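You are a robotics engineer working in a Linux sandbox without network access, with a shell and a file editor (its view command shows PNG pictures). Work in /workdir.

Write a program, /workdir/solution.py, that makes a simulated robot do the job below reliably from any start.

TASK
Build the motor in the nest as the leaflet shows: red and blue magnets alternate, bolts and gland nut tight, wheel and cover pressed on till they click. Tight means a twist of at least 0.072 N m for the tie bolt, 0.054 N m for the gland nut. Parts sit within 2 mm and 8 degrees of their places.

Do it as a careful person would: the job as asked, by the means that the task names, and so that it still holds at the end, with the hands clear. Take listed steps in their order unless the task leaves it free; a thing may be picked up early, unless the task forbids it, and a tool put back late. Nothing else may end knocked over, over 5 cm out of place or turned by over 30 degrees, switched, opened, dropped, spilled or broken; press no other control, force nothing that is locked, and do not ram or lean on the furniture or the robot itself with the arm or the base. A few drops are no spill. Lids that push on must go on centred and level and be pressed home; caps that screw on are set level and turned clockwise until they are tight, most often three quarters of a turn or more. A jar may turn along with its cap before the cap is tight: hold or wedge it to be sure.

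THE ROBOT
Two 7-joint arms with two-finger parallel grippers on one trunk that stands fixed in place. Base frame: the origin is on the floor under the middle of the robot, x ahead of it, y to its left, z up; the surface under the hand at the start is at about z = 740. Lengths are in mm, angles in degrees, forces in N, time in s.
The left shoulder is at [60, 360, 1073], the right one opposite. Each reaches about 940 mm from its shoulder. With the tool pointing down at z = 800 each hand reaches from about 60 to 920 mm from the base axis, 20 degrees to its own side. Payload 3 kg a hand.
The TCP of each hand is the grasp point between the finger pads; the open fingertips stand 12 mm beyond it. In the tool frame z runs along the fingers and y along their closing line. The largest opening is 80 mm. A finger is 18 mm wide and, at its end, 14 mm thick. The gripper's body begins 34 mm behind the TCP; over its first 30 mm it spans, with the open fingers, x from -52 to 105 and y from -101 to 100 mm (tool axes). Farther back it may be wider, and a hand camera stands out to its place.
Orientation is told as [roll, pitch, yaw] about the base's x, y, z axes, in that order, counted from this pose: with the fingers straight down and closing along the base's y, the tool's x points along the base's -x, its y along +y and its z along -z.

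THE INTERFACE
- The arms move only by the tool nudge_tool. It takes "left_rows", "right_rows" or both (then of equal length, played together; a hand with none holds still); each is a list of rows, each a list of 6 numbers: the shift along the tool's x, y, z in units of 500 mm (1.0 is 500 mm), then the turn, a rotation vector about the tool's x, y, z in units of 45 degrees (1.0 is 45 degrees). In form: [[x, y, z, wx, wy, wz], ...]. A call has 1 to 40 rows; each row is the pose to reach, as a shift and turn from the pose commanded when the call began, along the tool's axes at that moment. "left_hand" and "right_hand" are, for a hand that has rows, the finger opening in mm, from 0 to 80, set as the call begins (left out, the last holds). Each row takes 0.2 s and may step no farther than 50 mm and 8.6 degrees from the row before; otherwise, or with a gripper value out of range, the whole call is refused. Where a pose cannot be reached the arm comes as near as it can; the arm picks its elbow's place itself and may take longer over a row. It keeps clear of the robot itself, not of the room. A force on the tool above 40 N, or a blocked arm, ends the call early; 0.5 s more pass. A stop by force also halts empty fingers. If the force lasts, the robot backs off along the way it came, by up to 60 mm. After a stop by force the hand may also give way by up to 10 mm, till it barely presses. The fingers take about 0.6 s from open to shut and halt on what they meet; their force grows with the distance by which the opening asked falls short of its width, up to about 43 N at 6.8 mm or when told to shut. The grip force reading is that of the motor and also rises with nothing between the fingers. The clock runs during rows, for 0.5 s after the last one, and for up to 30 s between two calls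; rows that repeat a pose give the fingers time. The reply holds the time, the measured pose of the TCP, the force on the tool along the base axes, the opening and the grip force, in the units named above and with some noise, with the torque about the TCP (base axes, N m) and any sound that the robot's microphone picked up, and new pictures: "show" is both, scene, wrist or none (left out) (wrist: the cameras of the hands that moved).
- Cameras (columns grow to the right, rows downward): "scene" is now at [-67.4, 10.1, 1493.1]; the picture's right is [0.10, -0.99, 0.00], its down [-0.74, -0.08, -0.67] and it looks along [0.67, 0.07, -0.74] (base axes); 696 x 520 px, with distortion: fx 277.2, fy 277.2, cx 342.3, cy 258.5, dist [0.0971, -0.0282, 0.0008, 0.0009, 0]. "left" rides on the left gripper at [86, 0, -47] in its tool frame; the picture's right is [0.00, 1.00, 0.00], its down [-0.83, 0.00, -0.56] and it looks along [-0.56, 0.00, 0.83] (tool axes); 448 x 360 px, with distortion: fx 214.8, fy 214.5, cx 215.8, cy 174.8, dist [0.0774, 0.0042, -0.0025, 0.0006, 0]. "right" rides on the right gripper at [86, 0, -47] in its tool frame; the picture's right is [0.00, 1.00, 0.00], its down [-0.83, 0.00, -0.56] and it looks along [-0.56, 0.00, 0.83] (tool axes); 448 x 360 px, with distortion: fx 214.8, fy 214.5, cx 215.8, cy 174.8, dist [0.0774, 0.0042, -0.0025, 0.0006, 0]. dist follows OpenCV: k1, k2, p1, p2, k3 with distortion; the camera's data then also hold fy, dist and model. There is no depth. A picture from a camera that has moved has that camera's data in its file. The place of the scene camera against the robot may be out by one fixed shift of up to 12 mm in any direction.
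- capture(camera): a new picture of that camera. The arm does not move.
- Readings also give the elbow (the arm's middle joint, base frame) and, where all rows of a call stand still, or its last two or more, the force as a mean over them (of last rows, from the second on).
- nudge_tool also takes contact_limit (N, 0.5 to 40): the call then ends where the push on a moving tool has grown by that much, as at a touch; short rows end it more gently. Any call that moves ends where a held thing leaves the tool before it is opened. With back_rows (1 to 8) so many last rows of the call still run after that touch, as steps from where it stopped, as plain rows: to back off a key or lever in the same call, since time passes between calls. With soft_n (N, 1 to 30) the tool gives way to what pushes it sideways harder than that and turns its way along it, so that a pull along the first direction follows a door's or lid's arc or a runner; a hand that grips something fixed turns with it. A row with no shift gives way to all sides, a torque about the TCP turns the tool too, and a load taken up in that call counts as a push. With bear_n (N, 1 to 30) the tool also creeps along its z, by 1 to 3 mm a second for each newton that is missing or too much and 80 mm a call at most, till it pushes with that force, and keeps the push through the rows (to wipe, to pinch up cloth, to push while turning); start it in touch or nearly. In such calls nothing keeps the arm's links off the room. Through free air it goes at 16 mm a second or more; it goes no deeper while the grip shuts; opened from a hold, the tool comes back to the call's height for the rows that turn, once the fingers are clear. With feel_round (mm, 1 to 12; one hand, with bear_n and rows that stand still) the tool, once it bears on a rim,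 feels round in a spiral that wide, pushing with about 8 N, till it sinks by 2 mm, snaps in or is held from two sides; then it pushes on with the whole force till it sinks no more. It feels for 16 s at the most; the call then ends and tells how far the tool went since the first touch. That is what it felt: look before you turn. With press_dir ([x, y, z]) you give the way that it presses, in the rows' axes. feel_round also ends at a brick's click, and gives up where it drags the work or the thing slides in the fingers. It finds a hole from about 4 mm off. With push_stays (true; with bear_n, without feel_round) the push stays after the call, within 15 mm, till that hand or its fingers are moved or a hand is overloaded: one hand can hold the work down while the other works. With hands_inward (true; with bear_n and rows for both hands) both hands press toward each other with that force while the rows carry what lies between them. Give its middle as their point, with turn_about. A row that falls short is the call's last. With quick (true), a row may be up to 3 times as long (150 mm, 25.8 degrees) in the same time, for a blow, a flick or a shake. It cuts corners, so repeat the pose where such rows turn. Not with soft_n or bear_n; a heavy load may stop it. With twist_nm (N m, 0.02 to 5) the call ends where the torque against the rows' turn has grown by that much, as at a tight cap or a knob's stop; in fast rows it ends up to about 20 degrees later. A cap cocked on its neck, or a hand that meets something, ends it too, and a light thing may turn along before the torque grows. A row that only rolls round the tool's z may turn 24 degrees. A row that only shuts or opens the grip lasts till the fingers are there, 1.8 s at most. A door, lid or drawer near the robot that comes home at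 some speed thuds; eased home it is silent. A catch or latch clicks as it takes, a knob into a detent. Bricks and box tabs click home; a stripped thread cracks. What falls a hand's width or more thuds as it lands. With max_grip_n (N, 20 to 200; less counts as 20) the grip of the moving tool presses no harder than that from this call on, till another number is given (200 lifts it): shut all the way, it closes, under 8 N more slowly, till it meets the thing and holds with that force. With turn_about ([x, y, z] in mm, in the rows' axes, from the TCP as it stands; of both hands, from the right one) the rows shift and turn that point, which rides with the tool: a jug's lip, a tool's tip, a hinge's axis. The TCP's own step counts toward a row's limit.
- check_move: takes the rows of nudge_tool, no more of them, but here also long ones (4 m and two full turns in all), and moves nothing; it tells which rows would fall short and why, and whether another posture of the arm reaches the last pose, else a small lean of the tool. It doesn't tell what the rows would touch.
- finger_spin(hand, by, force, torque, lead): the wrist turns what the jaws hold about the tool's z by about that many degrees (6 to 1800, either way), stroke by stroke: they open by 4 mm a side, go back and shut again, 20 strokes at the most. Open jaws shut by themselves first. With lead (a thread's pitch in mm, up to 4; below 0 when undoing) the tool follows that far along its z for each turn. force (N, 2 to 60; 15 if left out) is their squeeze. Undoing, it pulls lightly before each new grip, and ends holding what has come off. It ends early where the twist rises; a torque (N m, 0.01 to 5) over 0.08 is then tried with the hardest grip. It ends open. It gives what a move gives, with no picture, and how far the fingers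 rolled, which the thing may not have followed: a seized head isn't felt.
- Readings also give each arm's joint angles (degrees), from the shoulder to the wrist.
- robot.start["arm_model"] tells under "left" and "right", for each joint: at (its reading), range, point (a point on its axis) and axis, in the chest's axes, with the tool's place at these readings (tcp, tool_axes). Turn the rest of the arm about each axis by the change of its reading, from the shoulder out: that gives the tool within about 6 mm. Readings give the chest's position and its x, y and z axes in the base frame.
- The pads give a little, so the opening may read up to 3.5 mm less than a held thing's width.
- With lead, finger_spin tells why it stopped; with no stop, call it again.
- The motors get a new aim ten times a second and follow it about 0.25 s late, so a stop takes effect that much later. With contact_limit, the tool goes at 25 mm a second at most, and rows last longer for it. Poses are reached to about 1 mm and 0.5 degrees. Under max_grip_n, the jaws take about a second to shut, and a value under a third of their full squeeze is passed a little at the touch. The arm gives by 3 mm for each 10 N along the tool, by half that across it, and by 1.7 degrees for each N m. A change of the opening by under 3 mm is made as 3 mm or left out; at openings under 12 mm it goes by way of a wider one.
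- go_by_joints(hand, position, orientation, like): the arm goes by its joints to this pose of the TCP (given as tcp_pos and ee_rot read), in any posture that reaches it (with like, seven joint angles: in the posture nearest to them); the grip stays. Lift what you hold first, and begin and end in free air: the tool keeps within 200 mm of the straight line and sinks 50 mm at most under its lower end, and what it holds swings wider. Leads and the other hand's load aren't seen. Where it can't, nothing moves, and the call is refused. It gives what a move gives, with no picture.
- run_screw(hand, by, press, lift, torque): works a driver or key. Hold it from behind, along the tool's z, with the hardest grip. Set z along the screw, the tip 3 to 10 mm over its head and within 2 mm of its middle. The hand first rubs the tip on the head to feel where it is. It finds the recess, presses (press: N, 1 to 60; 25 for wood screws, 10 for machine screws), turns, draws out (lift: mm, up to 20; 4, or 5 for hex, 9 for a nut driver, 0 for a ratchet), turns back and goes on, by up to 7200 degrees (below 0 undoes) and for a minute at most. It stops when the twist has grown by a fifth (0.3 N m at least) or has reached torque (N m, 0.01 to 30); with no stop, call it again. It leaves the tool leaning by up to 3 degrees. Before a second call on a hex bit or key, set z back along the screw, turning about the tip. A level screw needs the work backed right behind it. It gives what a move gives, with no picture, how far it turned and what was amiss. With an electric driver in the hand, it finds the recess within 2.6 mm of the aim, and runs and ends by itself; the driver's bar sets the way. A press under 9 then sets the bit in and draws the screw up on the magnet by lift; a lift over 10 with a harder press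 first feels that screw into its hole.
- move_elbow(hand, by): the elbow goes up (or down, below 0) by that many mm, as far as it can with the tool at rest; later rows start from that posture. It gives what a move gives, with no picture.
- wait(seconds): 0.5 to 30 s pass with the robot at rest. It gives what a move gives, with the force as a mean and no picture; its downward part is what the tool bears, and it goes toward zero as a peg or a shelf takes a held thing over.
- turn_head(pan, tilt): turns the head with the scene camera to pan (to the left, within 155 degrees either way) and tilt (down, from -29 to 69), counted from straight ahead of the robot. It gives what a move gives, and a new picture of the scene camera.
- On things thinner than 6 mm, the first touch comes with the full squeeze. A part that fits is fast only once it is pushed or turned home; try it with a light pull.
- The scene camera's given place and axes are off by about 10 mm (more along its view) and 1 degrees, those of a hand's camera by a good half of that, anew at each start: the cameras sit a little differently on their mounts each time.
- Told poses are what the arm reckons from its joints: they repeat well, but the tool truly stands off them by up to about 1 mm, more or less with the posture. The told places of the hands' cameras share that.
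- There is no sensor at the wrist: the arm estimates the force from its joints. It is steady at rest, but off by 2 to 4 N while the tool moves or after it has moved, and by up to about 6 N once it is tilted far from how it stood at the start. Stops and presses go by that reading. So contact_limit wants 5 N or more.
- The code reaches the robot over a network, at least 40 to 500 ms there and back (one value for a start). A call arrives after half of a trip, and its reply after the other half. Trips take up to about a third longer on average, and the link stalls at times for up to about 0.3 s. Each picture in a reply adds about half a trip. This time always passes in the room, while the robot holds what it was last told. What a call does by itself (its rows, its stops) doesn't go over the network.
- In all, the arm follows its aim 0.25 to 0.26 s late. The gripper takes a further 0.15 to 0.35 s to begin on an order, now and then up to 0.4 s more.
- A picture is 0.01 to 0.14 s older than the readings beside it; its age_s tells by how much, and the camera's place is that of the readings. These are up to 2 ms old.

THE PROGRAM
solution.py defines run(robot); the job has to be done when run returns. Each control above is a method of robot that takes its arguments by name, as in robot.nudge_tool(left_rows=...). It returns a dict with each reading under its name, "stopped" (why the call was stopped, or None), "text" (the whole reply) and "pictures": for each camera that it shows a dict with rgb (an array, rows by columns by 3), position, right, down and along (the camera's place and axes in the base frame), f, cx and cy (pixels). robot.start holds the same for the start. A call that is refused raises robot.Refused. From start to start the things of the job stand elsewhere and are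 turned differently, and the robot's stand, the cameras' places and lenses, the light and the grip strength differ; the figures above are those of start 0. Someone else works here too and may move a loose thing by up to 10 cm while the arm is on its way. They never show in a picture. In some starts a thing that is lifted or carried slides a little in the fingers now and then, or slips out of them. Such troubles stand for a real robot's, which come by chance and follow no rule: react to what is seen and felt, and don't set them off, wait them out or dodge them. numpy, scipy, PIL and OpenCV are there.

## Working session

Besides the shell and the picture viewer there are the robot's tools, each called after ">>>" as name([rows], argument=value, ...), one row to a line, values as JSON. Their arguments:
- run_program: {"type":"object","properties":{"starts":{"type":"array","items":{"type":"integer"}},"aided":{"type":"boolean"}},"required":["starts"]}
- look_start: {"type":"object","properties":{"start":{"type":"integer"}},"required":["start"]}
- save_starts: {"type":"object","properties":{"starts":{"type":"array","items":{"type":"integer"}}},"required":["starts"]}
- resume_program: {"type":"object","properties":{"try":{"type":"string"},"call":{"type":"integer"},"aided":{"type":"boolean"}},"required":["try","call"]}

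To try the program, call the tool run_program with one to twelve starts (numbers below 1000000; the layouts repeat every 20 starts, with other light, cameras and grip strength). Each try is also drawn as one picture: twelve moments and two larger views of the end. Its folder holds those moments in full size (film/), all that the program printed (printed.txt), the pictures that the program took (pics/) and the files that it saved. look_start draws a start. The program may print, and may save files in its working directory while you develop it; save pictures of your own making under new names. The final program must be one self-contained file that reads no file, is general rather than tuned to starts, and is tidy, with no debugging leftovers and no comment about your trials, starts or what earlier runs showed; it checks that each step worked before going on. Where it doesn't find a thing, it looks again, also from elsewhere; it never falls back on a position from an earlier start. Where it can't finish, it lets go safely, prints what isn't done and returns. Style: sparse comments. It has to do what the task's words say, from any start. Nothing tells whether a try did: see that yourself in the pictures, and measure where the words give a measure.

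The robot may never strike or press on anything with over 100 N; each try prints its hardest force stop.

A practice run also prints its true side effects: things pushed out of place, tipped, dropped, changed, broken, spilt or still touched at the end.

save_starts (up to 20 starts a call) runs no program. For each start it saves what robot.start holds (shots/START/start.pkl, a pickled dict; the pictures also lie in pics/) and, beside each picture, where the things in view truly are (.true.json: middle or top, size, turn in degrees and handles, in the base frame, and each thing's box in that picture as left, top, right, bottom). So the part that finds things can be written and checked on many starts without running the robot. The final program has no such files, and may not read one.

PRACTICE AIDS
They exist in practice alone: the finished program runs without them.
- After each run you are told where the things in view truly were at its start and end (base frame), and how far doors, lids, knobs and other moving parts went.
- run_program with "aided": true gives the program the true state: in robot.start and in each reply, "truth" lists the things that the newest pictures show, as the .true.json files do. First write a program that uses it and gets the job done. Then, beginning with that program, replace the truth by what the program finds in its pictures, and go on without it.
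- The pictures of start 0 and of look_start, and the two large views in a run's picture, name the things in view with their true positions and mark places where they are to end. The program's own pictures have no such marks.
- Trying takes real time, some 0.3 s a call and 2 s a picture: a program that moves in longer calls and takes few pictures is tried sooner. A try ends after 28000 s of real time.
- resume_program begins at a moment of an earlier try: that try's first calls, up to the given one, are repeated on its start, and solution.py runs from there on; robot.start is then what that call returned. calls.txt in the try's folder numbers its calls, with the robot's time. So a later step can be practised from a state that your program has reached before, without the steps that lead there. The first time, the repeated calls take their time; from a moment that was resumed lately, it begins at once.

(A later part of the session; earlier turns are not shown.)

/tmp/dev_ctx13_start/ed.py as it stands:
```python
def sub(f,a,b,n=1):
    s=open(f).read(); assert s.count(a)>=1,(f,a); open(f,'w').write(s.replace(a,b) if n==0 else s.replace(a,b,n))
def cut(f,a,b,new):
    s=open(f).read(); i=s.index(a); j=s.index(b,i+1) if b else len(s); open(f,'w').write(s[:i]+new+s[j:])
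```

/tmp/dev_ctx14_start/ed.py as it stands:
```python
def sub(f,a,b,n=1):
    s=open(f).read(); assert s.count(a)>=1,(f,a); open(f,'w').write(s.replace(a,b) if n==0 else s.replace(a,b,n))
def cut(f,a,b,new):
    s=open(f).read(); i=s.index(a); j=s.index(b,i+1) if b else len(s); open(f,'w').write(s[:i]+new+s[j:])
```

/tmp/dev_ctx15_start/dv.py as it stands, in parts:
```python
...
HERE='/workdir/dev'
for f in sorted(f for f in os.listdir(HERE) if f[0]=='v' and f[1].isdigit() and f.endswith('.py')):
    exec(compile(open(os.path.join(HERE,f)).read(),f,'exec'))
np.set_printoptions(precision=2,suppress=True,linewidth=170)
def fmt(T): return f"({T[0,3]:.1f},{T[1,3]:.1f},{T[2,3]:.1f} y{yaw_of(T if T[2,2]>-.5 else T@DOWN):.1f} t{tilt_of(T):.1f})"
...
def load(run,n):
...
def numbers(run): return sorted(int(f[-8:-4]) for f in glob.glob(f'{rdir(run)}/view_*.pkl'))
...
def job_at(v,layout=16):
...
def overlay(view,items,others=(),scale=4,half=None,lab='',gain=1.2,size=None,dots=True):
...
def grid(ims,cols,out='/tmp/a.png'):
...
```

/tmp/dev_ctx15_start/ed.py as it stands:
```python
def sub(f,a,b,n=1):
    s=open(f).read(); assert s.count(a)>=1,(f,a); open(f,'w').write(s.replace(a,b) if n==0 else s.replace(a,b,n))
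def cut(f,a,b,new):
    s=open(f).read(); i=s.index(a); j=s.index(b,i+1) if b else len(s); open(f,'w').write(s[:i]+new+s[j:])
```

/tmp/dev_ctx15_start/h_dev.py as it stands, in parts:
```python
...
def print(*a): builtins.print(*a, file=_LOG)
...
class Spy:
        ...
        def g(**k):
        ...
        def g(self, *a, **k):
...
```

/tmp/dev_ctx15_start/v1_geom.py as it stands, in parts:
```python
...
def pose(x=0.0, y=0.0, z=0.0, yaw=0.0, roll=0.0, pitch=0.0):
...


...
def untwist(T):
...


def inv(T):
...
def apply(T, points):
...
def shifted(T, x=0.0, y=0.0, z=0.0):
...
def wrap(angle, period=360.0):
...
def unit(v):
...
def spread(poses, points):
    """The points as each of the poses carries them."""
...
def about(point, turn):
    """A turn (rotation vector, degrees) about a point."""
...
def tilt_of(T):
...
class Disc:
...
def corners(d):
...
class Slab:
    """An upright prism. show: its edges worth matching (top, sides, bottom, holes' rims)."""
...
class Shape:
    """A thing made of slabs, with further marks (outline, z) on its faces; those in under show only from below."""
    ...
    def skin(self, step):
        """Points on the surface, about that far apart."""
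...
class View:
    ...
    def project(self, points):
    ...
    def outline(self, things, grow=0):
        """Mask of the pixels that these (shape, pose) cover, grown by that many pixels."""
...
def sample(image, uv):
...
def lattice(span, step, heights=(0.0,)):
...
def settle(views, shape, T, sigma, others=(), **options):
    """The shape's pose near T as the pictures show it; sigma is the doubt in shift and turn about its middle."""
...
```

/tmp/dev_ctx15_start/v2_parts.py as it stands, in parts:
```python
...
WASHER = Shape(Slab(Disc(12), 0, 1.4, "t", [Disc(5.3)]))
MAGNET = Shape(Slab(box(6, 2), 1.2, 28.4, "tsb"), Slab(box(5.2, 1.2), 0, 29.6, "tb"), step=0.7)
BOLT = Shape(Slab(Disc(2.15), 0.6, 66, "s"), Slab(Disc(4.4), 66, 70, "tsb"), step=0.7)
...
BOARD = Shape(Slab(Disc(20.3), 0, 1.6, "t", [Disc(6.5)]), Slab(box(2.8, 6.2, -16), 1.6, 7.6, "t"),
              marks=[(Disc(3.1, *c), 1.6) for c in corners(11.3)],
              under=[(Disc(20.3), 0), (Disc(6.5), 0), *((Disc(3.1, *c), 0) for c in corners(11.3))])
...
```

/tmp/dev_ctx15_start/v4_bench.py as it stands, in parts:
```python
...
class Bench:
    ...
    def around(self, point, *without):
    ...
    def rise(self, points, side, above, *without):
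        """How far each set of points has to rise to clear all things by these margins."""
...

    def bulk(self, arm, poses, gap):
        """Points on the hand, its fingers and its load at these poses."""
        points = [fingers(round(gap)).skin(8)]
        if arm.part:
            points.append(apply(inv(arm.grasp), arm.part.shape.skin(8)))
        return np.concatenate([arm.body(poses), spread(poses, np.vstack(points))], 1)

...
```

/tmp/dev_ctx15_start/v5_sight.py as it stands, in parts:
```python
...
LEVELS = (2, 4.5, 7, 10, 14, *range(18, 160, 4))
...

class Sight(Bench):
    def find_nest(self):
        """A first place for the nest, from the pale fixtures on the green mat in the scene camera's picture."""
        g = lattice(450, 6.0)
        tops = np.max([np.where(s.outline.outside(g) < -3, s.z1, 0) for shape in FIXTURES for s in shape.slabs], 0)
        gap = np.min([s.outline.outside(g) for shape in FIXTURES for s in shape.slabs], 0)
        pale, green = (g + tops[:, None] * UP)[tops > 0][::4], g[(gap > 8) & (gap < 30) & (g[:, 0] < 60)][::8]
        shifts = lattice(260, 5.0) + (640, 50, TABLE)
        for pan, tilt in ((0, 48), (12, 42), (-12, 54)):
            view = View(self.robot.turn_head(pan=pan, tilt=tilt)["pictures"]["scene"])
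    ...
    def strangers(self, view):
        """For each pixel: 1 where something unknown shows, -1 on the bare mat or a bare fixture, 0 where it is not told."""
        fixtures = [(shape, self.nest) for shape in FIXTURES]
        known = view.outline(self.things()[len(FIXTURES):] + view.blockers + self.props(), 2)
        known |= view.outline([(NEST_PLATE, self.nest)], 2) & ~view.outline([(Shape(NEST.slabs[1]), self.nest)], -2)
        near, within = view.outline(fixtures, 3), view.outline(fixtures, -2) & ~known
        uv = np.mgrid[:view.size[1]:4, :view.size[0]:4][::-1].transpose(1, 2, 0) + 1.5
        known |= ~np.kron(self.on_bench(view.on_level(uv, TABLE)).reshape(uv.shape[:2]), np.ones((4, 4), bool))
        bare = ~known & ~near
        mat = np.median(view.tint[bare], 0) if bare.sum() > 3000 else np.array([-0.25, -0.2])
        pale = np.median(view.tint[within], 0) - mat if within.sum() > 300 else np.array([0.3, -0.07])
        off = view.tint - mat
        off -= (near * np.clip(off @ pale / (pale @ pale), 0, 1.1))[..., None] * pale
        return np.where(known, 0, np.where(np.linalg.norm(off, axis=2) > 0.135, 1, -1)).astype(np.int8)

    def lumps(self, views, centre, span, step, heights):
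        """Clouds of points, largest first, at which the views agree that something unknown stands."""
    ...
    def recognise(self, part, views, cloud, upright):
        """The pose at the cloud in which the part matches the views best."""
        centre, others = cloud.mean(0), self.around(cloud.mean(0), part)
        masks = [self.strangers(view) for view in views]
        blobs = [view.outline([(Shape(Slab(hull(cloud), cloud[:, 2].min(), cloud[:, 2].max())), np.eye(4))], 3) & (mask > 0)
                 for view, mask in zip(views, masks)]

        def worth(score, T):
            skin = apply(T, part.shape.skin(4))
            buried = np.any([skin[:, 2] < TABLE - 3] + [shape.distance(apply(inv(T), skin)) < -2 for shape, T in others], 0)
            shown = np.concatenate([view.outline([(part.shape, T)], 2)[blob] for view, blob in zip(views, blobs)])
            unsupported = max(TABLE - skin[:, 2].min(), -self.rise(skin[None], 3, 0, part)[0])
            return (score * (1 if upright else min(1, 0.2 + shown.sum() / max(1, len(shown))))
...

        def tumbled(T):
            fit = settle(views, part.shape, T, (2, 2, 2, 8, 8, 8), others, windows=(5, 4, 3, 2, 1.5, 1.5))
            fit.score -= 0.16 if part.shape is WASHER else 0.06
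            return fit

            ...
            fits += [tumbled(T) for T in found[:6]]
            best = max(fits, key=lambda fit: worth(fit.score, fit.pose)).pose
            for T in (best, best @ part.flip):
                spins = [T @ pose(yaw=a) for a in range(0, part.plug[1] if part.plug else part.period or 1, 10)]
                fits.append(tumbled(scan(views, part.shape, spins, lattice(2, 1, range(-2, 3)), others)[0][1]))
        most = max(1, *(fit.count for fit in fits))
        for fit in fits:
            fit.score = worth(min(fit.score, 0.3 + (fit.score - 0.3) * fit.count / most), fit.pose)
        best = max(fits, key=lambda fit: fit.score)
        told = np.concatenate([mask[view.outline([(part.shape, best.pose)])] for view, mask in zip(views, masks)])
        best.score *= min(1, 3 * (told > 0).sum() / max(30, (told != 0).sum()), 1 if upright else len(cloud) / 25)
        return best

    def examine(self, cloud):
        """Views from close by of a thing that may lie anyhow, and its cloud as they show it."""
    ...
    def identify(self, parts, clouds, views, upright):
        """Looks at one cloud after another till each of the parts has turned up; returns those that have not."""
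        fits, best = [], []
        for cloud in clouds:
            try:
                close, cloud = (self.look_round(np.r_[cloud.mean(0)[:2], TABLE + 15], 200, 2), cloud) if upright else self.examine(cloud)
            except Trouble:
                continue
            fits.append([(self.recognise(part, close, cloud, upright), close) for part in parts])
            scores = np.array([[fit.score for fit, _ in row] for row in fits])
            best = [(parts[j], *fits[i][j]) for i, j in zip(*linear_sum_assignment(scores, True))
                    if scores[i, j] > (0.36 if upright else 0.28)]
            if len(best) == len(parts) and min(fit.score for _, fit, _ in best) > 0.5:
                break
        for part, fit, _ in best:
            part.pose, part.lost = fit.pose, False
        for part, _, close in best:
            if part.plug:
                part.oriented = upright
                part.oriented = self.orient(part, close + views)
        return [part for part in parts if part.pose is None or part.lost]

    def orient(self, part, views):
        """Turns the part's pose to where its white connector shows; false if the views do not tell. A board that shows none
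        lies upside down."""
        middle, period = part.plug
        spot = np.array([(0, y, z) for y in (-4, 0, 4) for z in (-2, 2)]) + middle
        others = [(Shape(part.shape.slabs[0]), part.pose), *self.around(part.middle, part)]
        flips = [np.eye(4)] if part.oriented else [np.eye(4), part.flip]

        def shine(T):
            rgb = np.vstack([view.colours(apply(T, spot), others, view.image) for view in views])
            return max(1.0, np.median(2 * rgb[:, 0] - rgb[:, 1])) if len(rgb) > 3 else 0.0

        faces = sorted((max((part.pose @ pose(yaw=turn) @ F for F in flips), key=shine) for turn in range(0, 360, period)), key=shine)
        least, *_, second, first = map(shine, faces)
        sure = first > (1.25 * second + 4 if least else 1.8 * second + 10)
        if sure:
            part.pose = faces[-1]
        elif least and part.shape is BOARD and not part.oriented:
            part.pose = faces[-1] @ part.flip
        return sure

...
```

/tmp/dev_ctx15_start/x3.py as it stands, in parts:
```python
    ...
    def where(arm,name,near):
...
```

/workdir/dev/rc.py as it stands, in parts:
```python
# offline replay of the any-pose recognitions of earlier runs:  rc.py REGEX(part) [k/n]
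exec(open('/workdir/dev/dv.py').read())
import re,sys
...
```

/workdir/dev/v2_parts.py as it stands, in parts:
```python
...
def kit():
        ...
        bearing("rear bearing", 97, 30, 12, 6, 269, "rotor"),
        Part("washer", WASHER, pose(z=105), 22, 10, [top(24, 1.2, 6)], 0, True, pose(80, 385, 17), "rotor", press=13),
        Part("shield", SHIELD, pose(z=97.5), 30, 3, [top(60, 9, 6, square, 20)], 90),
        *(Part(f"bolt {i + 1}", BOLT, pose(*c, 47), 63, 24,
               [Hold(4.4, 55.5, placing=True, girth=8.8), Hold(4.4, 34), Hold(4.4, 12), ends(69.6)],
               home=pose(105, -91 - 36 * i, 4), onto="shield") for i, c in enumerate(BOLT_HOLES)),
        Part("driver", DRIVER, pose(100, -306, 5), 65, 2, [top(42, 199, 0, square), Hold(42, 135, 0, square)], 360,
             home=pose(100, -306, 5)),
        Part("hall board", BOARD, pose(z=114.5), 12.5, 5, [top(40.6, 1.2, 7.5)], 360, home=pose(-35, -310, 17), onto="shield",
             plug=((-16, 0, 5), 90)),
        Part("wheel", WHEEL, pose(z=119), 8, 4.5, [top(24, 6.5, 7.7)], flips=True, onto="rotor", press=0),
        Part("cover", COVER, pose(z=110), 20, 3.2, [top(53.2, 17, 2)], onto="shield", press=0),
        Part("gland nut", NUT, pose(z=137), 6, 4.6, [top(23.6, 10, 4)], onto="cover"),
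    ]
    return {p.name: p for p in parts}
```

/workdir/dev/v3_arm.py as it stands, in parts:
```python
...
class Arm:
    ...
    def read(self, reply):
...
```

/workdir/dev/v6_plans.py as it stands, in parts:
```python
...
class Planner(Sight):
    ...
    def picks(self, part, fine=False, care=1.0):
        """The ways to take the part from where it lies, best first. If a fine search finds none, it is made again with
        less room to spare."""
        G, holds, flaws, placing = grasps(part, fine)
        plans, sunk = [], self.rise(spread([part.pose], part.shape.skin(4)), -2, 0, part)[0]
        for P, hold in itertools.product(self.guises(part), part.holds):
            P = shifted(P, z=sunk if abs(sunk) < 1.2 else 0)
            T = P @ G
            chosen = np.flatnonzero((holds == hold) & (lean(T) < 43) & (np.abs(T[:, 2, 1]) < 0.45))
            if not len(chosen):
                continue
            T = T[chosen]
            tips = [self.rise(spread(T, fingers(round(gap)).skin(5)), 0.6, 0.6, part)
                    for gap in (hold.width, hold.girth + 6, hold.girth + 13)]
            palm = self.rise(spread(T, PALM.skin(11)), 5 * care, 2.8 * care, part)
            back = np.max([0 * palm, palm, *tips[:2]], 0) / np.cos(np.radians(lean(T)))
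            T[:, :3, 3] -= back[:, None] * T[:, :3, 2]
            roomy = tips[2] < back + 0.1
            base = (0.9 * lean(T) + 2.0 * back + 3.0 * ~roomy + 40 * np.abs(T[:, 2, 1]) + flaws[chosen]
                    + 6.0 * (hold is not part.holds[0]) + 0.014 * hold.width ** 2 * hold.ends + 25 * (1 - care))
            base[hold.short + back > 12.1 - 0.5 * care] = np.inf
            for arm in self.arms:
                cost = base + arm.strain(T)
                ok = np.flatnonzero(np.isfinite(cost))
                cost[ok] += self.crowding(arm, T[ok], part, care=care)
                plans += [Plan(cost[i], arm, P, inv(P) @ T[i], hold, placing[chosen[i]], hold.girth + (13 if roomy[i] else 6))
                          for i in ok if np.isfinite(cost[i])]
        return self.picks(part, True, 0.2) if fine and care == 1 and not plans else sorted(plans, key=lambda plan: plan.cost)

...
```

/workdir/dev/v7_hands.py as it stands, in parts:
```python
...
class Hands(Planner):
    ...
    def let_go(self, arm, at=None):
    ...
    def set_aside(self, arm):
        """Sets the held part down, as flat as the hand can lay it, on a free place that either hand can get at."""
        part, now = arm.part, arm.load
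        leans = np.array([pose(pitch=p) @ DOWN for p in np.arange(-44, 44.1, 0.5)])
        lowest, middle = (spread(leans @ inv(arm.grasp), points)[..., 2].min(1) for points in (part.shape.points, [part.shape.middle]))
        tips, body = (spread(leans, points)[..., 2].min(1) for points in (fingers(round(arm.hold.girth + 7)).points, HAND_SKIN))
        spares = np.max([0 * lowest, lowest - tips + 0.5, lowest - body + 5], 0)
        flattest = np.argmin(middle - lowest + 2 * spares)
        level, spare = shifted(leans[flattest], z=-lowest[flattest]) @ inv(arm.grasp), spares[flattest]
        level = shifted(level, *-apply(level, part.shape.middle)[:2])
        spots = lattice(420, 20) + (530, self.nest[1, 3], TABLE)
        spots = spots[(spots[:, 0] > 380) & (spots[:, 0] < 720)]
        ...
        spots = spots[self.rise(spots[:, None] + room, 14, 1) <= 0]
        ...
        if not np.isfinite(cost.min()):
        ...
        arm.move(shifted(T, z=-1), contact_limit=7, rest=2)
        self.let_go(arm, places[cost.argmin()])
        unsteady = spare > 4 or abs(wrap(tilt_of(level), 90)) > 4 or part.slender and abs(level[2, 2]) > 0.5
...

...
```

View /tmp/a.png

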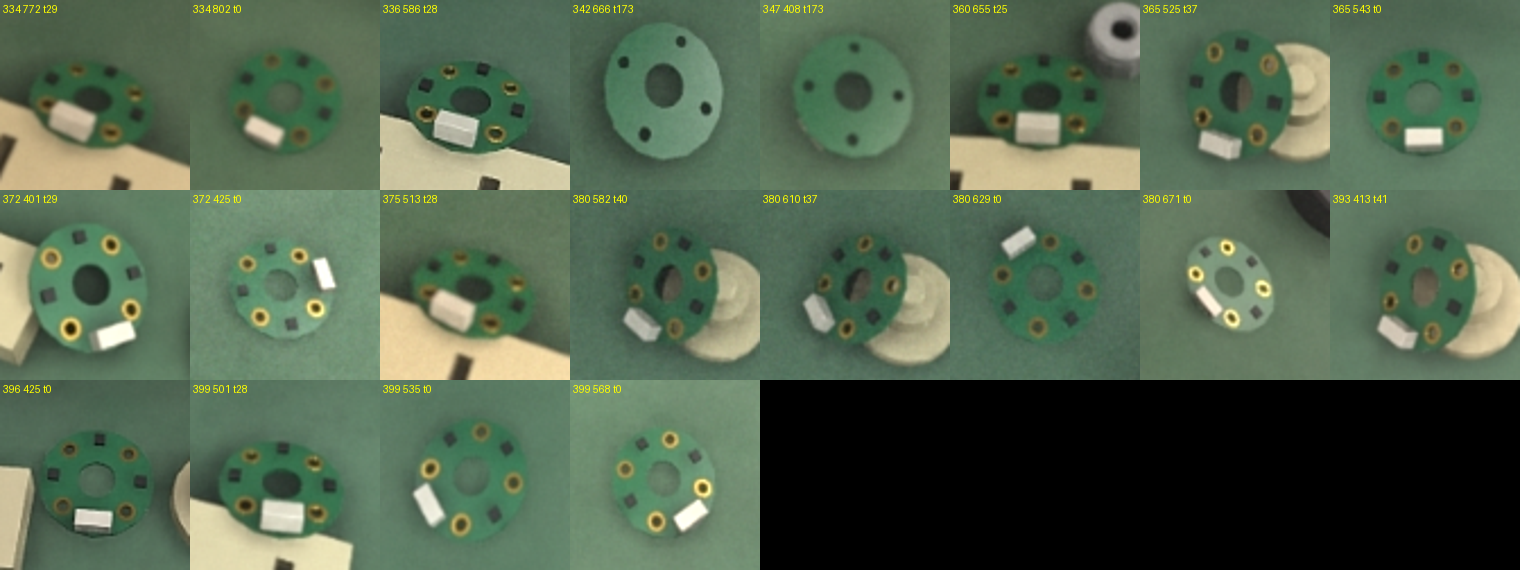

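```bash
cd /workdir/dev; grep -n "^def unit" -A3 v1_geom.py; grep -n "^def spread" -A5 v1_geom.py; grep -n "^def lattice" -A4 v1_geom.py; head -13 v1_geom.py; cat > /tmp/g.py <<'E'
exec(open('/workdir/dev/dv.py').read())
def by_rings(views, centre):
    maps = []
    for view in views:
        yellow = view.tint @ np.float32((1, -1))
        spot, field = (cv2.GaussianBlur(yellow, (0, 0), blur) for blur in (2, 6))
        maps.append(np.minimum(spot - field, spot - np.median(yellow[view.bare > 0.5]) + A))

    def gold(points):
        return np.mean([sample(image, view.project(points)) for image, view in zip(maps, views)], 0)

    points = lattice(36, 1.2, np.arange(-20, 24, 1.2)) + centre
    volume = gold(points).reshape(61, 61, -1)
    peaks = points[(volume == ndimage.maximum_filter(volume, 5)).ravel()]
    a, b, c = np.swapaxes(list(itertools.permutations(peaks[np.argsort(-gold(peaks))[:16]], 3)), 0, 1)
    x, z = unit(b - a), unit(np.cross(b - a, c - a) + 1e-6)
    poses = np.tile(np.eye(4), (len(a), 1, 1))
    poses[:, :3] = np.stack([x, np.cross(z, x), z, (b + c) / 2 - 1.7 * z], -1)
    worth = np.sort(gold(spread(poses, [(*p, 1.7) for p in corners(11.3)])), 1)[:, :2].mean(1) * (z[:, 2] > 0)
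    return poses[worth.argmax()], worth.max()
ims=[]; A=0.1
for f in sorted(glob.glob('/tmp/cases/*.pkl')):
    c=pickle.load(open(f,'rb')); other=c['name']!='hall board'
    if other and hash(f)%7: continue
    run,n=c['run'],c['n']; vs=[load(run,k) for k in [x for x in numbers(run) if x>=n][:3]]; t0=time.time()
    T,w=by_rings(vs,c['cloud'].mean(0))
    if other: print(c['name'],round(w,2),end='; '); continue
    fit=max((settle(vs,BOARD,T@pose(yaw=a),(1,1,1,3,3,3),windows=(3,2,1.5,1.5)) for a in range(0,360,90)),key=lambda f:f.score)
    print('\n',run,n,round(w,2),round(fit.score,2),fmt(inv(c['nest'])@T),fmt(inv(c['nest'])@fit.pose),c['true'],c['tt'],round(time.time()-t0,1),end='')
    ims.append(overlay(vs[0],[(BOARD,fit.pose)],size=190,half=38,lab=f"{run[-3:]} {n} {w:.2f}"))
grid(ims,8)
E
OMP_NUM_THREADS=1 python3 /tmp/g.py
```

```text
54:def unit(v):
55-    return v / (np.linalg.norm(v, axis=-1, keepdims=True) + 1e-9)
56-
57-
63:def spread(poses, points):
64-    """The points as each of the poses carries them."""
65-    poses = np.asarray(poses)
66-    return points @ poses[:, :3, :3].transpose(0, 2, 1) + poses[:, None, :3, 3]
67-
68-
438:def lattice(span, step, heights=(0.0,)):
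439-    g = np.arange(-int(span / step), int(span / step) + 1) * step
440-    return np.array([(x, y, z) for x in g for y in g for z in heights], float)
441-
442-
"""Builds the brushless motor in its nest, following the leaflet's steps."""
import functools
import itertools

import cv2
import numpy as np
from scipy import ndimage
from scipy.optimize import least_squares, linear_sum_assignment
from scipy.spatial.transform import Rotation


# ---------------------------------------------------------------- poses

flange 0.02; magnet 3 0.09; balance ring 0.16; stator 0.21; washer 0.03; stator 0.22; wheel 0.04; bolt 3 0.02; 
 036_start334 772 0.34 0.51 (-22.6,-170.9,10.2 y83.7 t30.9) (-23.0,-170.7,10.1 y-8.1 t28.1) [ -21. -171.   13.] 29.0 0.2
 036_start334 802 0.36 0.51 (-129.9,-159.5,0.8 y-87.0 t6.0) (-130.9,-159.4,0.9 y0.9 t2.0) [-130. -159.    4.] 0.0 0.2balance ring 0.15; 
 036_start336 586 0.32 0.64 (-22.0,-175.3,9.6 y-0.1 t26.6) (-22.2,-175.4,10.0 y0.2 t27.0) [ -20. -176.   13.] 28.0 0.2flange 0.02; driver 0.22; rotor 0.14; 
 037_start342 666 0.02 0.11 (-184.0,63.0,3.8 y-123.6 t87.0) (-184.4,63.1,4.6 y145.8 t88.1) [-172.   61.    2.] 173.0 0.2driver 0.17; driver 0.17; flange 0.06; 
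 037_start347 408 0.02 0.1 (-154.6,48.6,2.0 y142.3 t54.5) (-154.8,48.8,1.8 y141.8 t53.6) [-161.   39.    2.] 173.0 0.2rotor 0.11; magnet 2 0.15; bolt 4 0.03; bolt 4 0.05; washer 0.03; 
 038_start360 655 0.36 0.57 (-18.9,-210.7,9.2 y90.6 t23.8) (-19.1,-210.4,8.9 y0.6 t23.9) [ -18. -211.   12.] 25.0 0.2rotor 0.07; 
 038_start365 525 0.3 0.62 (-37.9,-290.2,13.1 y79.5 t38.3) (-38.4,-290.5,12.3 y-10.4 t34.1) [ -40. -289.   15.] 37.0 0.2
 038_start365 543 0.31 0.62 (-119.0,-280.2,0.4 y99.4 t4.5) (-119.6,-280.6,0.2 y9.9 t1.0) [-119. -281.    4.] 0.0 0.2bolt 3 0.04; cover 0.02; 
 038_start372 401 0.43 0.73 (-37.5,-253.2,9.3 y43.6 t27.6) (-37.8,-253.3,9.8 y43.8 t28.3) [ -38. -255.   13.] 29.0 0.2
 038_start372 425 0.37 0.63 (-130.7,-138.2,0.5 y-30.8 t7.3) (-130.8,-138.6,0.6 y59.6 t3.1) [-131. -139.    4.] 0.0 0.2magnet 3 0.08; shield 0.46; 
 038_start375 513 0.34 0.5 (-21.4,-183.6,9.4 y79.0 t28.3) (-21.9,-183.6,9.6 y-10.8 t27.1) [ -20. -183.   13.] 28.0 0.2
 041_start380 582 0.21 0.54 (-39.1,-292.8,14.2 y-106.4 t41.9) (-39.1,-292.9,13.1 y-15.7 t37.7) [ -41. -291.   16.] 40.0 0.2
 041_start380 610 0.27 0.56 (-38.1,-292.1,12.2 y142.0 t37.5) (-38.3,-292.6,11.9 y-37.9 t34.3) [ -39. -291.   15.] 37.0 0.2
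 041_start380 629 0.36 0.49 (-132.4,-140.8,0.5 y77.4 t4.4) (-132.6,-140.4,0.6 y-103.8 t2.5) [-133. -141.    4.] 0.0 0.2
 041_start380 671 0.24 0.63 (-139.8,-144.6,1.5 y93.1 t3.2) (-140.1,-144.7,1.1 y-85.4 t1.2) [-141. -145.    4.] 0.0 0.2magnet 3 0.06; wheel 0.04; magnet 3 0.08; washer 0.03; wheel 0.04; wheel 0.04; wheel 0.03; 
 041_start393 413 0.23 0.62 (-40.5,-295.7,13.4 y-109.7 t43.5) (-40.4,-295.9,13.4 y-17.9 t39.0) [ -41. -295.   17.] 41.0 0.2stator 0.31; 
 041_start396 425 0.33 0.66 (-29.2,-264.1,0.3 y180.0 t3.2) (-29.7,-263.8,-0.2 y-0.3 t1.4) [ -29. -263.    4.] 0.0 0.2bolt 2 0.03; washer 0.05; bolt 3 0.04; 
 041_start399 501 0.39 0.62 (-20.9,-216.9,9.7 y-76.7 t26.1) (-21.5,-217.0,9.9 y13.6 t26.2) [ -18. -217.   13.] 28.0 0.2
 041_start399 535 0.4 0.54 (-168.2,-1.8,1.3 y166.8 t3.3) (-168.3,-1.8,1.4 y-15.0 t1.5) [-167.   -2.    4.] 0.0 0.2
 041_start399 568 0.38 0.59 (-167.2,-2.0,0.2 y80.6 t3.3) (-167.6,-1.7,0.5 y-9.4 t1.2) [-166.   -2.    4.] 0.0 0.3
```

View /tmp/a.png

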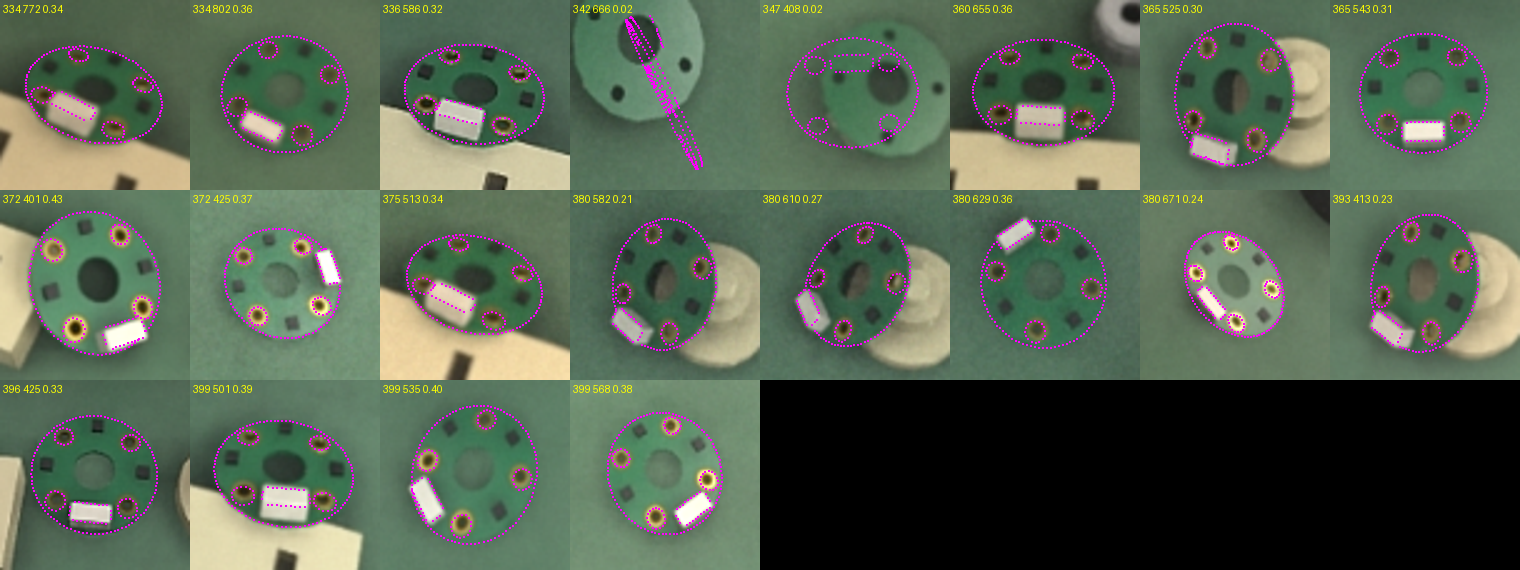

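```bash
cd /workdir/dev; sed -n 101,106p v1_geom.py; cat > /tmp/e.py <<'E'
exec(open('/workdir/dev/ed.py').read())
sub('v5_sight.py','''class Sight(Bench):
''','''def gold_rings(views, centre):
    """The board's pose, face up, that has its four rings where the views agree on spots of gold, and how plain those are."""
    maps = []
    for view in views:
        yellow = view.tint @ np.float32((1, -1))
        spots, field = (cv2.GaussianBlur(yellow, (0, 0), blur) for blur in (2, 6))
        maps.append(spots - np.maximum(field, np.median(yellow[view.bare > 0.5]) - 0.1))

    def gold(points):
        return np.mean([sample(image, view.project(points)) for image, view in zip(maps, views)], 0)

    points = lattice(36, 1.2, np.arange(-20, 24, 1.2)) + centre
    volume = gold(points).reshape(61, 61, -1)
    peaks = points[(volume == ndimage.maximum_filter(volume, 5)).ravel()]
    a, b, c = np.swapaxes(list(itertools.permutations(peaks[np.argsort(-gold(peaks))[:16]], 3)), 0, 1)
    x, z = unit(b - a), unit(np.cross(b - a, c - a))
    poses = np.tile(np.eye(4), (len(a), 1, 1))
    poses[:, :3] = np.stack([x, np.cross(z, x), z, (b + c) / 2 - 1.7 * z], -1)
    plain = np.sort(gold(spread(poses, [(*p, 1.7) for p in corners(11.3)])), 1)[:, :2].mean(1) * (z[:, 2] > 0)
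    return poses[plain.argmax()], plain.max()


class Sight(Bench):
''')
sub('v5_sight.py','''        masks = [self.strangers(view) for view in views]
        blobs =''','''        T, plain = gold_rings(views, centre) if part.shape is BOARD else (None, 0)
        if plain > 0.14:
            best = max((settle(views, BOARD, T @ pose(yaw=a), (1, 1, 1, 3, 3, 3), others) for a in range(0, 360, 90)),
                       key=lambda fit: fit.score)
            if best.score > 0.42:
                best.score += 0.1
                return best
        masks = [self.strangers(view) for view in views]
        blobs =''')
sub('v5_sight.py','''        def tumbled(T):''','''        def overlap(T):
            outlines = np.array([view.outline([(part.shape, T)]) for view in views])
            return (outlines & (masks > 0)).sum() / max(1, (outlines & (masks != 0) | blobs).sum())

        def tumbled(T):''')
sub('v5_sight.py','''        masks = [self.strangers(view) for view in views]
        blobs =''','''        masks = np.array([self.strangers(view) for view in views])
        blobs =''')
sub('v5_sight.py','''        best = max(fits, key=lambda fit: fit.score)
        told =''','''        best = max(fits, key=lambda fit: fit.score + 0.6 * overlap(fit.pose) * (part.shape in (MAGNET, BOLT)))
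        told =''')
sub('v5_sight.py','''            part.pose, part.lost = fit.pose, False
''','''            part.pose, part.lost = fit.pose if upright else self.rested(part, fit.pose), False
''')
sub('v5_sight.py','''        others = [(Shape(part.shape.slabs[0]), part.pose), *self.around(part.middle, part)]
''','''        body = Slab(Disc(60), 0, 1.6) if part.shape is BOARD else part.shape.slabs[0]
        others = [(Shape(body), part.pose), *self.around(part.middle, part)]
''')
sub('v4_bench.py','''    def bulk(self''','''    def rested(self, part, T):
        """The pose next to T in which the part lies flat on what is under it; T if there is none."""
        turns = lattice(12, 1.5)
        poses = np.array([about(apply(T, part.shape.middle), turn) @ T for turn in turns])
        ups = self.rise(spread(poses, np.vstack([part.shape.points, part.shape.skin(4)])), -2, 0, part)
        i = np.argmin(ups + 0.015 * np.linalg.norm(turns, axis=1))
        return shifted(poses[i], z=ups[i]) if abs(wrap(tilt_of(poses[i]), 90)) < 2.8 and -4 < ups[i] < 1.2 else T

    def bulk(self''')
sub('v6_plans.py','sunk if abs(sunk) < 1.2 else 0','sunk if -3 < sunk < 1.2 else 0')
sub('v7_hands.py','self.let_go(arm, places[cost.argmin()])','self.let_go(arm, self.rested(part, places[cost.argmin()]))')
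E
python3 /tmp/e.py; cat > /tmp/g.py <<'E'
exec(open('/workdir/dev/dv.py').read())
LEAF=pickle.load(open(HERE+'/leaflets.pkl','rb')); ch=0; N=0
for f in sorted(glob.glob('/tmp/cases/*.pkl')):
    c=pickle.load(open(f,'rb')); run,n=c['run'],c['n']; v=load(run,n); job=job_at(v,0); job.leaflet=job.nest@LEAF[int(run.split('start')[1])%20]; p=job.parts[c['name']]; p.pose=None
    if c['name']=='hall board':
        vs=[load(run,k) for k in [x for x in numbers(run) if x>=n][:3]]; fit=job.recognise(p,vs,c['cloud'],False); p.pose=job.rested(p,fit.pose); p.oriented=False; a=p.pose
        ok=job.orient(p,vs); print('BOARD',run[-3:],n,round(fit.score,2),fmt(inv(job.nest)@a),ok,'same' if np.allclose(a,p.pose) else fmt(inv(job.nest)@p.pose),c['tt']); continue
    T=max(c['fits'],key=lambda g:g[1])[0]; R=job.rested(p,T); N+=1
    d=untwist(inv(T)@R); z=[apply(inv(job.nest)@X,p.shape.middle)[2] for X in (T,R)]
    if np.linalg.norm(d[3:])>3.5 or abs(z[1]-z[0])>1.5 or abs(z[1]-c['true'][2])>1.5 and abs(z[1]-z[0])>.5: print(run[-3:],n,c['name'],np.round(z,1),'turn',np.linalg.norm(d[3:]).round(1),'tilt',round(tilt_of(T)),round(tilt_of(R),1),'true',c['true'][2],c['tt'])
E
OMP_NUM_THREADS=1 python3 /tmp/g.py
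```

```text
    def rim(self, step):
        n = 4 * max(3, int(np.pi * self.r / step / 2))
        a = (np.arange(n) + 0.5) * 2 * np.pi / n
        out = np.c_[np.cos(a), np.sin(a)]
        return self.c + self.r * out, out

334 563 bolt 3 [5.4 3.3] turn 8.1 tilt 91 88.1 true 3.0 88.0
334 582 bolt 3 [6.3 3.4] turn 3.4 tilt 87 88.1 true 3.0 88.0
334 695 bolt 4 [3.8 3.3] turn 4.2 tilt 89 88.0 true 3.0 88.0
BOARD 334 772 0.62 (-23.0,-170.7,10.0 y-8.6 t27.6) True same 29.0
BOARD 334 802 0.62 (-130.9,-159.3,0.2 y0.9 t0.4) True same 0.0
BOARD 336 586 0.74 (-22.2,-175.4,10.0 y-0.3 t27.0) True same 28.0
342 520 bolt 1 [3.6 3.3] turn 5.4 tilt 88 88.0 true 3.0 88.0
BOARD 342 666 0.59 (-170.8,60.4,6.7 y-11.8 t171.5) True (-170.7,60.6,5.2 y78.2 t8.5) 173.0
343 274 bolt 1 [5.6 3.4] turn 1.5 tilt 89 87.9 true 3.0 88.0
346 334 bolt 4 [5.  3.4] turn 3.0 tilt 91 88.1 true 3.0 88.0
BOARD 347 408 0.51 (-161.0,39.5,6.7 y95.8 t171.7) False (-161.0,39.5,6.7 y-84.2 t171.7) 173.0
348 115 rotor [16.6 16.4] turn 4.5 tilt 91 90.1 true 17.0 90.0
348 183 magnet 2 [4.6 2.2] turn 0.0 tilt 91 90.6 true 2.0 90.0
356 356 bolt 1 [3.7 3.3] turn 4.5 tilt 88 88.0 true 3.0 88.0
360 156 rotor [16.5 16.4] turn 4.5 tilt 90 90.2 true 17.0 90.0
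BOARD 360 655 0.67 (-19.2,-210.4,8.8 y0.9 t23.5) True same 25.0
365 442 bolt 4 [3.7 3.4] turn 4.7 tilt 88 88.0 true 3.0 88.0
BOARD 365 525 0.72 (-38.5,-290.5,12.3 y-10.1 t34.0) True same 37.0
BOARD 365 543 0.72 (-119.6,-280.7,0.1 y9.3 t0.3) True same 0.0
BOARD 372 401 0.82 (-37.8,-253.3,9.9 y44.1 t28.0) True same 29.0
BOARD 372 425 0.73 (-130.6,-138.5,0.1 y59.3 t0.2) True same 0.0
BOARD 375 513 0.6 (-21.9,-183.6,9.5 y-10.7 t27.0) True same 28.0
380 415 bolt 2 [3.5 3.4] turn 5.4 tilt 88 88.0 true 3.0 88.0
380 473 bolt 4 [3.9 3.3] turn 7.6 tilt 89 88.0 true 3.0 88.0
BOARD 380 582 0.65 (-39.1,-292.9,12.8 y-15.6 t36.9) True same 40.0
BOARD 380 610 0.67 (-38.4,-292.6,11.9 y-37.2 t34.2) True same 37.0
BOARD 380 629 0.58 (-132.3,-140.5,0.2 y-103.0 t0.7) True same 0.0
BOARD 380 671 0.73 (-140.1,-144.5,0.2 y-85.3 t0.5) True same 0.0
381 443 magnet 4 [4.7 2.2] turn 2.1 tilt 91 89.3 true 2.0 90.0
381 967 gland nut [9.3 7.6] turn 0.0 tilt 179 179.3 true 8.0 180.0
386 159 magnet 1 [4.4 2.2] turn 3.0 tilt 89 90.2 true 2.0 90.0
389 289 bolt 4 [3.9 3.3] turn 7.6 tilt 89 88.1 true 3.0 88.0
BOARD 393 413 0.72 (-40.3,-295.9,13.3 y-18.1 t39.0) True same 41.0
394 132 magnet 1 [4.1 2.2] turn 1.5 tilt 91 90.7 true 2.0 90.0
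394 234 magnet 2 [3.8 2.5] turn 15.0 tilt 90 89.7 true 2.0 90.0
394 362 magnet 2 [4.3 2.1] turn 12.9 tilt 89 90.4 true 2.0 90.0
394 524 magnet 4 [4.1 2.2] turn 6.2 tilt 89 90.4 true 2.0 90.0
BOARD 396 425 0.75 (-29.6,-263.8,0.3 y-1.3 t0.8) True same 0.0
397 321 bolt 2 [5.3 3.3] turn 3.0 tilt 88 88.0 true 3.0 88.0
397 503 cover [18.1 16.1] turn 0.0 tilt 0 0.3 true 16.0 0.0
399 403 bolt 4 [5.3 3.3] turn 9.1 tilt 87 88.0 true 3.0 88.0
BOARD 399 501 0.72 (-21.5,-217.0,9.8 y13.9 t26.1) True same 28.0
BOARD 399 535 0.65 (-168.5,-1.8,0.2 y-15.1 t0.6) True same 0.0
BOARD 399 568 0.69 (-167.7,-1.8,0.2 y-9.5 t0.6) True same 0.0
```

```bash
cd /workdir/dev; cat > /tmp/e.py <<'E'
exec(open('/workdir/dev/ed.py').read())
sub('v5_sight.py','''        best.score *= min(1, 3 * (told > 0).sum() / max(30, (told != 0).sum()), 1 if upright else len(cloud) / 25)
''','''        best.score *= min(1, 3 * (told > 0).sum() / max(30, (told != 0).sum()), 1 if upright else len(cloud) / 25)
        if part.shape is BOARD and (best.pose[2, 2] > 0) != (plain > 0.1):
            best.pose = best.pose @ part.flip
''')
sub('v5_sight.py','''false if the views do not tell. A board that shows none
        lies upside down."""''','''false if the views do not tell."""''')
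sub('v5_sight.py','flips = [np.eye(4)] if part.oriented else','flips = [np.eye(4)] if part.oriented or part.shape is BOARD else')
sub('v5_sight.py','''        elif least and part.shape is BOARD and not part.oriented:
            part.pose = faces[-1] @ part.flip
''','')
E
python3 /tmp/e.py; sed -i "s/^    if c\['name'\]=='hall board':/    if c['name']!='hall board' or c['tt']<90: continue\n&/" /tmp/g.py; OMP_NUM_THREADS=1 python3 /tmp/g.py; cat > /tmp/p.py <<'E'
exec(open('/workdir/dev/dv.py').read())
LEAF=pickle.load(open(HERE+'/leaflets.pkl','rb'))
run='041_start386'; ims=[]; ms=[]
vs=[load(run,k) for k in [x for x in numbers(run) if x>=495][:4]]; job=job_at(vs[0],0); job.leaflet=job.nest@LEAF[6]; job.parts['bolt 4'].pose=None
T=job.nest@pose(95,-149,49)
for v in vs:
    ims.append(overlay(v,[(WASHER,T)],size=300,half=60,lab=str(v.n),dots=False,gain=1))
    m=job.strangers(v); w=load(run,v.n); w.image=np.stack([(m>0)*200,(m==0)*100,(m<0)*60],2).astype(float); ms.append(overlay(w,[(WASHER,T)],size=300,half=60,dots=False))
grid(ims+ms,4)
for c in job.lumps(vs,T[:3,3],150,2.5,LEVELS)[:6]: q=apply(inv(job.nest),c); print(len(c),q.min(0),q.max(0))
E
OMP_NUM_THREADS=1 python3 /tmp/p.py
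```

```text
BOARD 342 666 0.59 (-170.8,60.4,6.7 y-11.8 t171.5) False same 173.0
BOARD 347 408 0.51 (-161.0,39.5,6.7 y95.8 t171.7) False same 173.0
6 [  92.49 -119.     50.  ] [  94.99 -116.5    54.  ]
```

View /tmp/a.png

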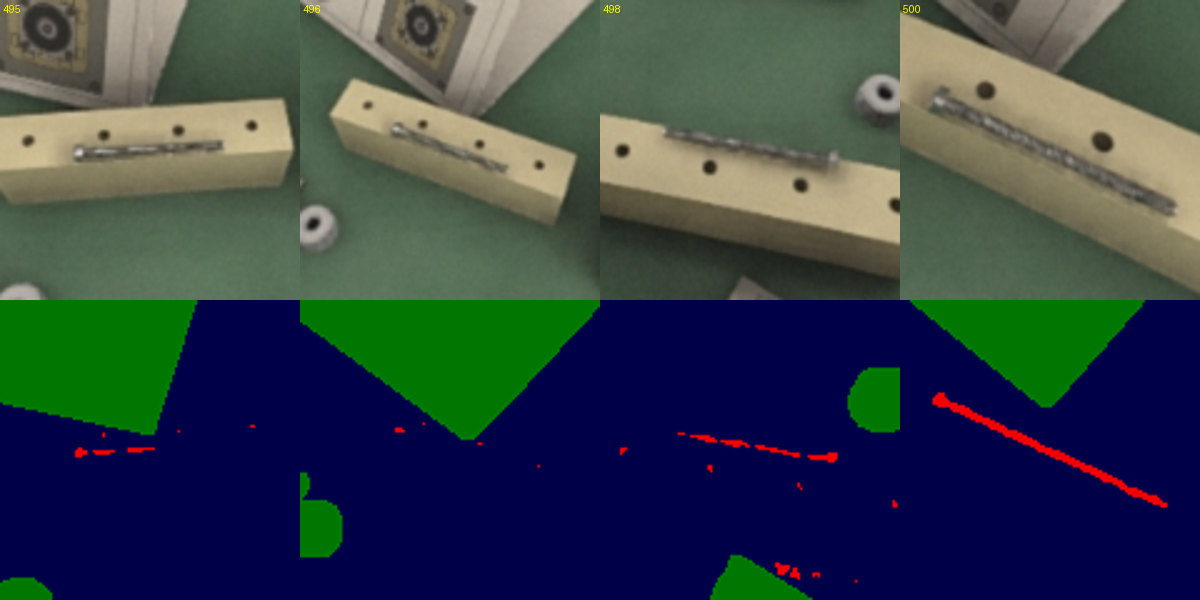

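```bash
cd /workdir/dev; cat > /tmp/p.py <<'E'
import sys
src=open('/workdir/dev/dv.py').read().replace("exec(compile(open(os.path.join(HERE,f)).read(),f,'exec'))","exec(compile(open(os.path.join(HERE,f)).read().replace('np.ones((2, 2))','np.ones((KK,KK))'),f,'exec'))")
exec(src)
LEAF=pickle.load(open(HERE+'/leaflets.pkl','rb'))
run='041_start386'
for KK in (2,3):
  for n0,cnt,span in ((494,4,150),(500,3,90),(574,3,90),(640,3,90)):
    vs=[load(run,k) for k in [x for x in numbers(run) if x>=n0][:cnt]]; job=job_at(vs[0],0); job.leaflet=job.nest@LEAF[6]; p=job.parts['bolt 4']; p.pose=None
    T=job.nest@pose(95,-149,49); cl=job.lumps(vs,T[:3,3],span,2.5,LEVELS)
    print(KK,[v.n for v in vs],[(len(c),apply(inv(job.nest),c.mean(0)).round().tolist()) for c in cl[:5]])
    if cnt==3 and cl:
        c=max(cl,key=lambda near: np.exp(-np.linalg.norm(near-T[:3,3],axis=1)/15).sum()); f=job.recognise(p,vs,c,False); print('    ',round(f.score,2),fmt(inv(job.nest)@f.pose),apply(inv(job.nest)@f.pose,BOLT.middle))
E
OMP_NUM_THREADS=1 python3 /tmp/p.py
```

```text
2 [494, 495, 496, 498] [(7, [94.0, -118.0, 52.0]), (1, [105.0, -199.0, 50.0])]
2 [500, 501, 502] [(5, [93.0, -117.0, 54.0]), (3, [94.0, -152.0, 51.0]), (2, [95.0, -161.0, 52.0]), (1, [95.0, -179.0, 50.0]), (1, [95.0, -174.0, 50.0])]
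     0.05 (100.6,-184.2,48.1 y95.6 t88.3) [  97.19 -149.04   49.14]
2 [574, 575, 576] [(11, [94.0, -120.0, 53.0]), (6, [95.0, -153.0, 51.0]), (3, [95.0, -172.0, 51.0]), (2, [95.0, -133.0, 54.0]), (1, [95.0, -179.0, 50.0])]
     0.08 (100.0,-113.4,48.0 y-96.2 t88.1) [  96.2  -148.5    49.15]
2 [640, 641, 642] [(7, [94.0, -117.0, 54.0]), (5, [95.0, -174.0, 51.0]), (1, [93.0, -167.0, 50.0]), (1, [92.0, -137.0, 50.0]), (1, [95.0, -151.0, 50.0])]
     0.08 (94.2,-202.5,49.3 y89.9 t89.5) [  94.34 -167.22   49.57]
3 [494, 495, 496, 498] [(10, [94.0, -119.0, 52.0]), (3, [98.0, -164.0, 59.0]), (1, [105.0, -199.0, 50.0])]
3 [500, 501, 502] [(64, [94.0, -144.0, 52.0])]
     0.41 (94.1,-116.4,51.5 y-89.5 t92.5) [  94.42 -151.65   49.89]
3 [574, 575, 576] [(54, [94.0, -137.0, 52.0]), (6, [95.0, -172.0, 51.0]), (3, [94.0, -180.0, 50.0]), (1, [67.0, -142.0, 122.0])]
     0.3 (94.5,-184.3,49.0 y90.1 t88.7) [  94.48 -149.03   49.81]
3 [640, 641, 642] [(35, [94.0, -126.0, 52.0]), (12, [94.0, -173.0, 50.0]), (11, [95.0, -155.0, 51.0])]
     0.09 (73.7,-158.6,0.1 y60.9 t44.6) [  84.93 -136.49   25.25]
```

```bash
cd /workdir/dev; cat > /tmp/e.py <<'E'
exec(open('/workdir/dev/ed.py').read())
sub('v5_sight.py','''        return np.where(known, 0, np.where(np.linalg.norm(off, axis=2) > 0.135, 1, -1)).astype(np.int8)''','''        dark = within & (view.image[..., 0] < 0.72 * cv2.medianBlur(np.ascontiguousarray(view.rgb[..., 0]), 15))
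        return np.where(known, 0, np.where((np.linalg.norm(off, axis=2) > 0.135) | dark, 1, -1)).astype(np.int8)''')
E
python3 /tmp/e.py; OMP_NUM_THREADS=1 python3 /tmp/p.py
```

```text
2 [494, 495, 496, 498] [(19, [-48.0, -118.0, 21.0]), (18, [-47.0, -153.0, 21.0]), (17, [94.0, -122.0, 51.0]), (16, [-47.0, -188.0, 21.0]), (12, [94.0, -147.0, 50.0])]
2 [500, 501, 502] [(9, [94.0, -175.0, 51.0]), (7, [94.0, -153.0, 52.0]), (7, [94.0, -117.0, 54.0]), (6, [94.0, -133.0, 52.0]), (4, [96.0, -161.0, 56.0])]
     0.08 (94.5,-184.4,48.6 y90.0 t88.4) [  94.46 -149.16   49.55]
2 [574, 575, 576] [(21, [94.0, -124.0, 53.0]), (11, [94.0, -150.0, 51.0]), (5, [104.0, -197.0, 51.0]), (5, [104.0, -128.0, 51.0]), (5, [104.0, -93.0, 51.0])]
     0.13 (94.6,-184.3,48.9 y90.1 t88.6) [  94.5  -149.01   49.74]
2 [640, 641, 642] [(13, [93.0, -120.0, 53.0]), (11, [94.0, -171.0, 51.0]), (5, [92.0, -139.0, 50.0]), (5, [104.0, -127.0, 51.0]), (5, [104.0, -93.0, 51.0])]
     0.07 (94.1,-116.8,51.4 y-89.7 t92.1) [  94.3  -152.05   50.05]
3 [494, 495, 496, 498] [(34, [95.0, -125.0, 53.0]), (28, [-48.0, -118.0, 21.0]), (25, [-47.0, -153.0, 21.0]), (19, [-47.0, -188.0, 21.0]), (18, [97.0, -166.0, 55.0])]
3 [500, 501, 502] [(78, [94.0, -144.0, 52.0]), (9, [107.0, -138.0, 85.0]), (6, [105.0, -128.0, 52.0]), (6, [105.0, -92.0, 51.0]), (6, [107.0, -115.0, 91.0])]
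     0.43 (94.1,-116.5,51.5 y-89.4 t92.7) [  94.44 -151.77   49.81]
3 [574, 575, 576] [(61, [94.0, -137.0, 52.0]), (8, [106.0, -145.0, 82.0]), (7, [105.0, -198.0, 51.0]), (6, [95.0, -172.0, 51.0]), (6, [105.0, -128.0, 51.0])]
     0.29 (94.6,-184.3,48.5 y90.1 t88.4) [  94.56 -148.98   49.5 ]
3 [640, 641, 642] [(40, [94.0, -127.0, 52.0]), (32, [95.0, -164.0, 52.0]), (8, [105.0, -128.0, 52.0]), (6, [104.0, -92.0, 51.0]), (5, [104.0, -197.0, 51.0])]
     0.52 (94.3,-184.2,49.3 y89.7 t89.4) [  94.45 -148.86   49.69]
```

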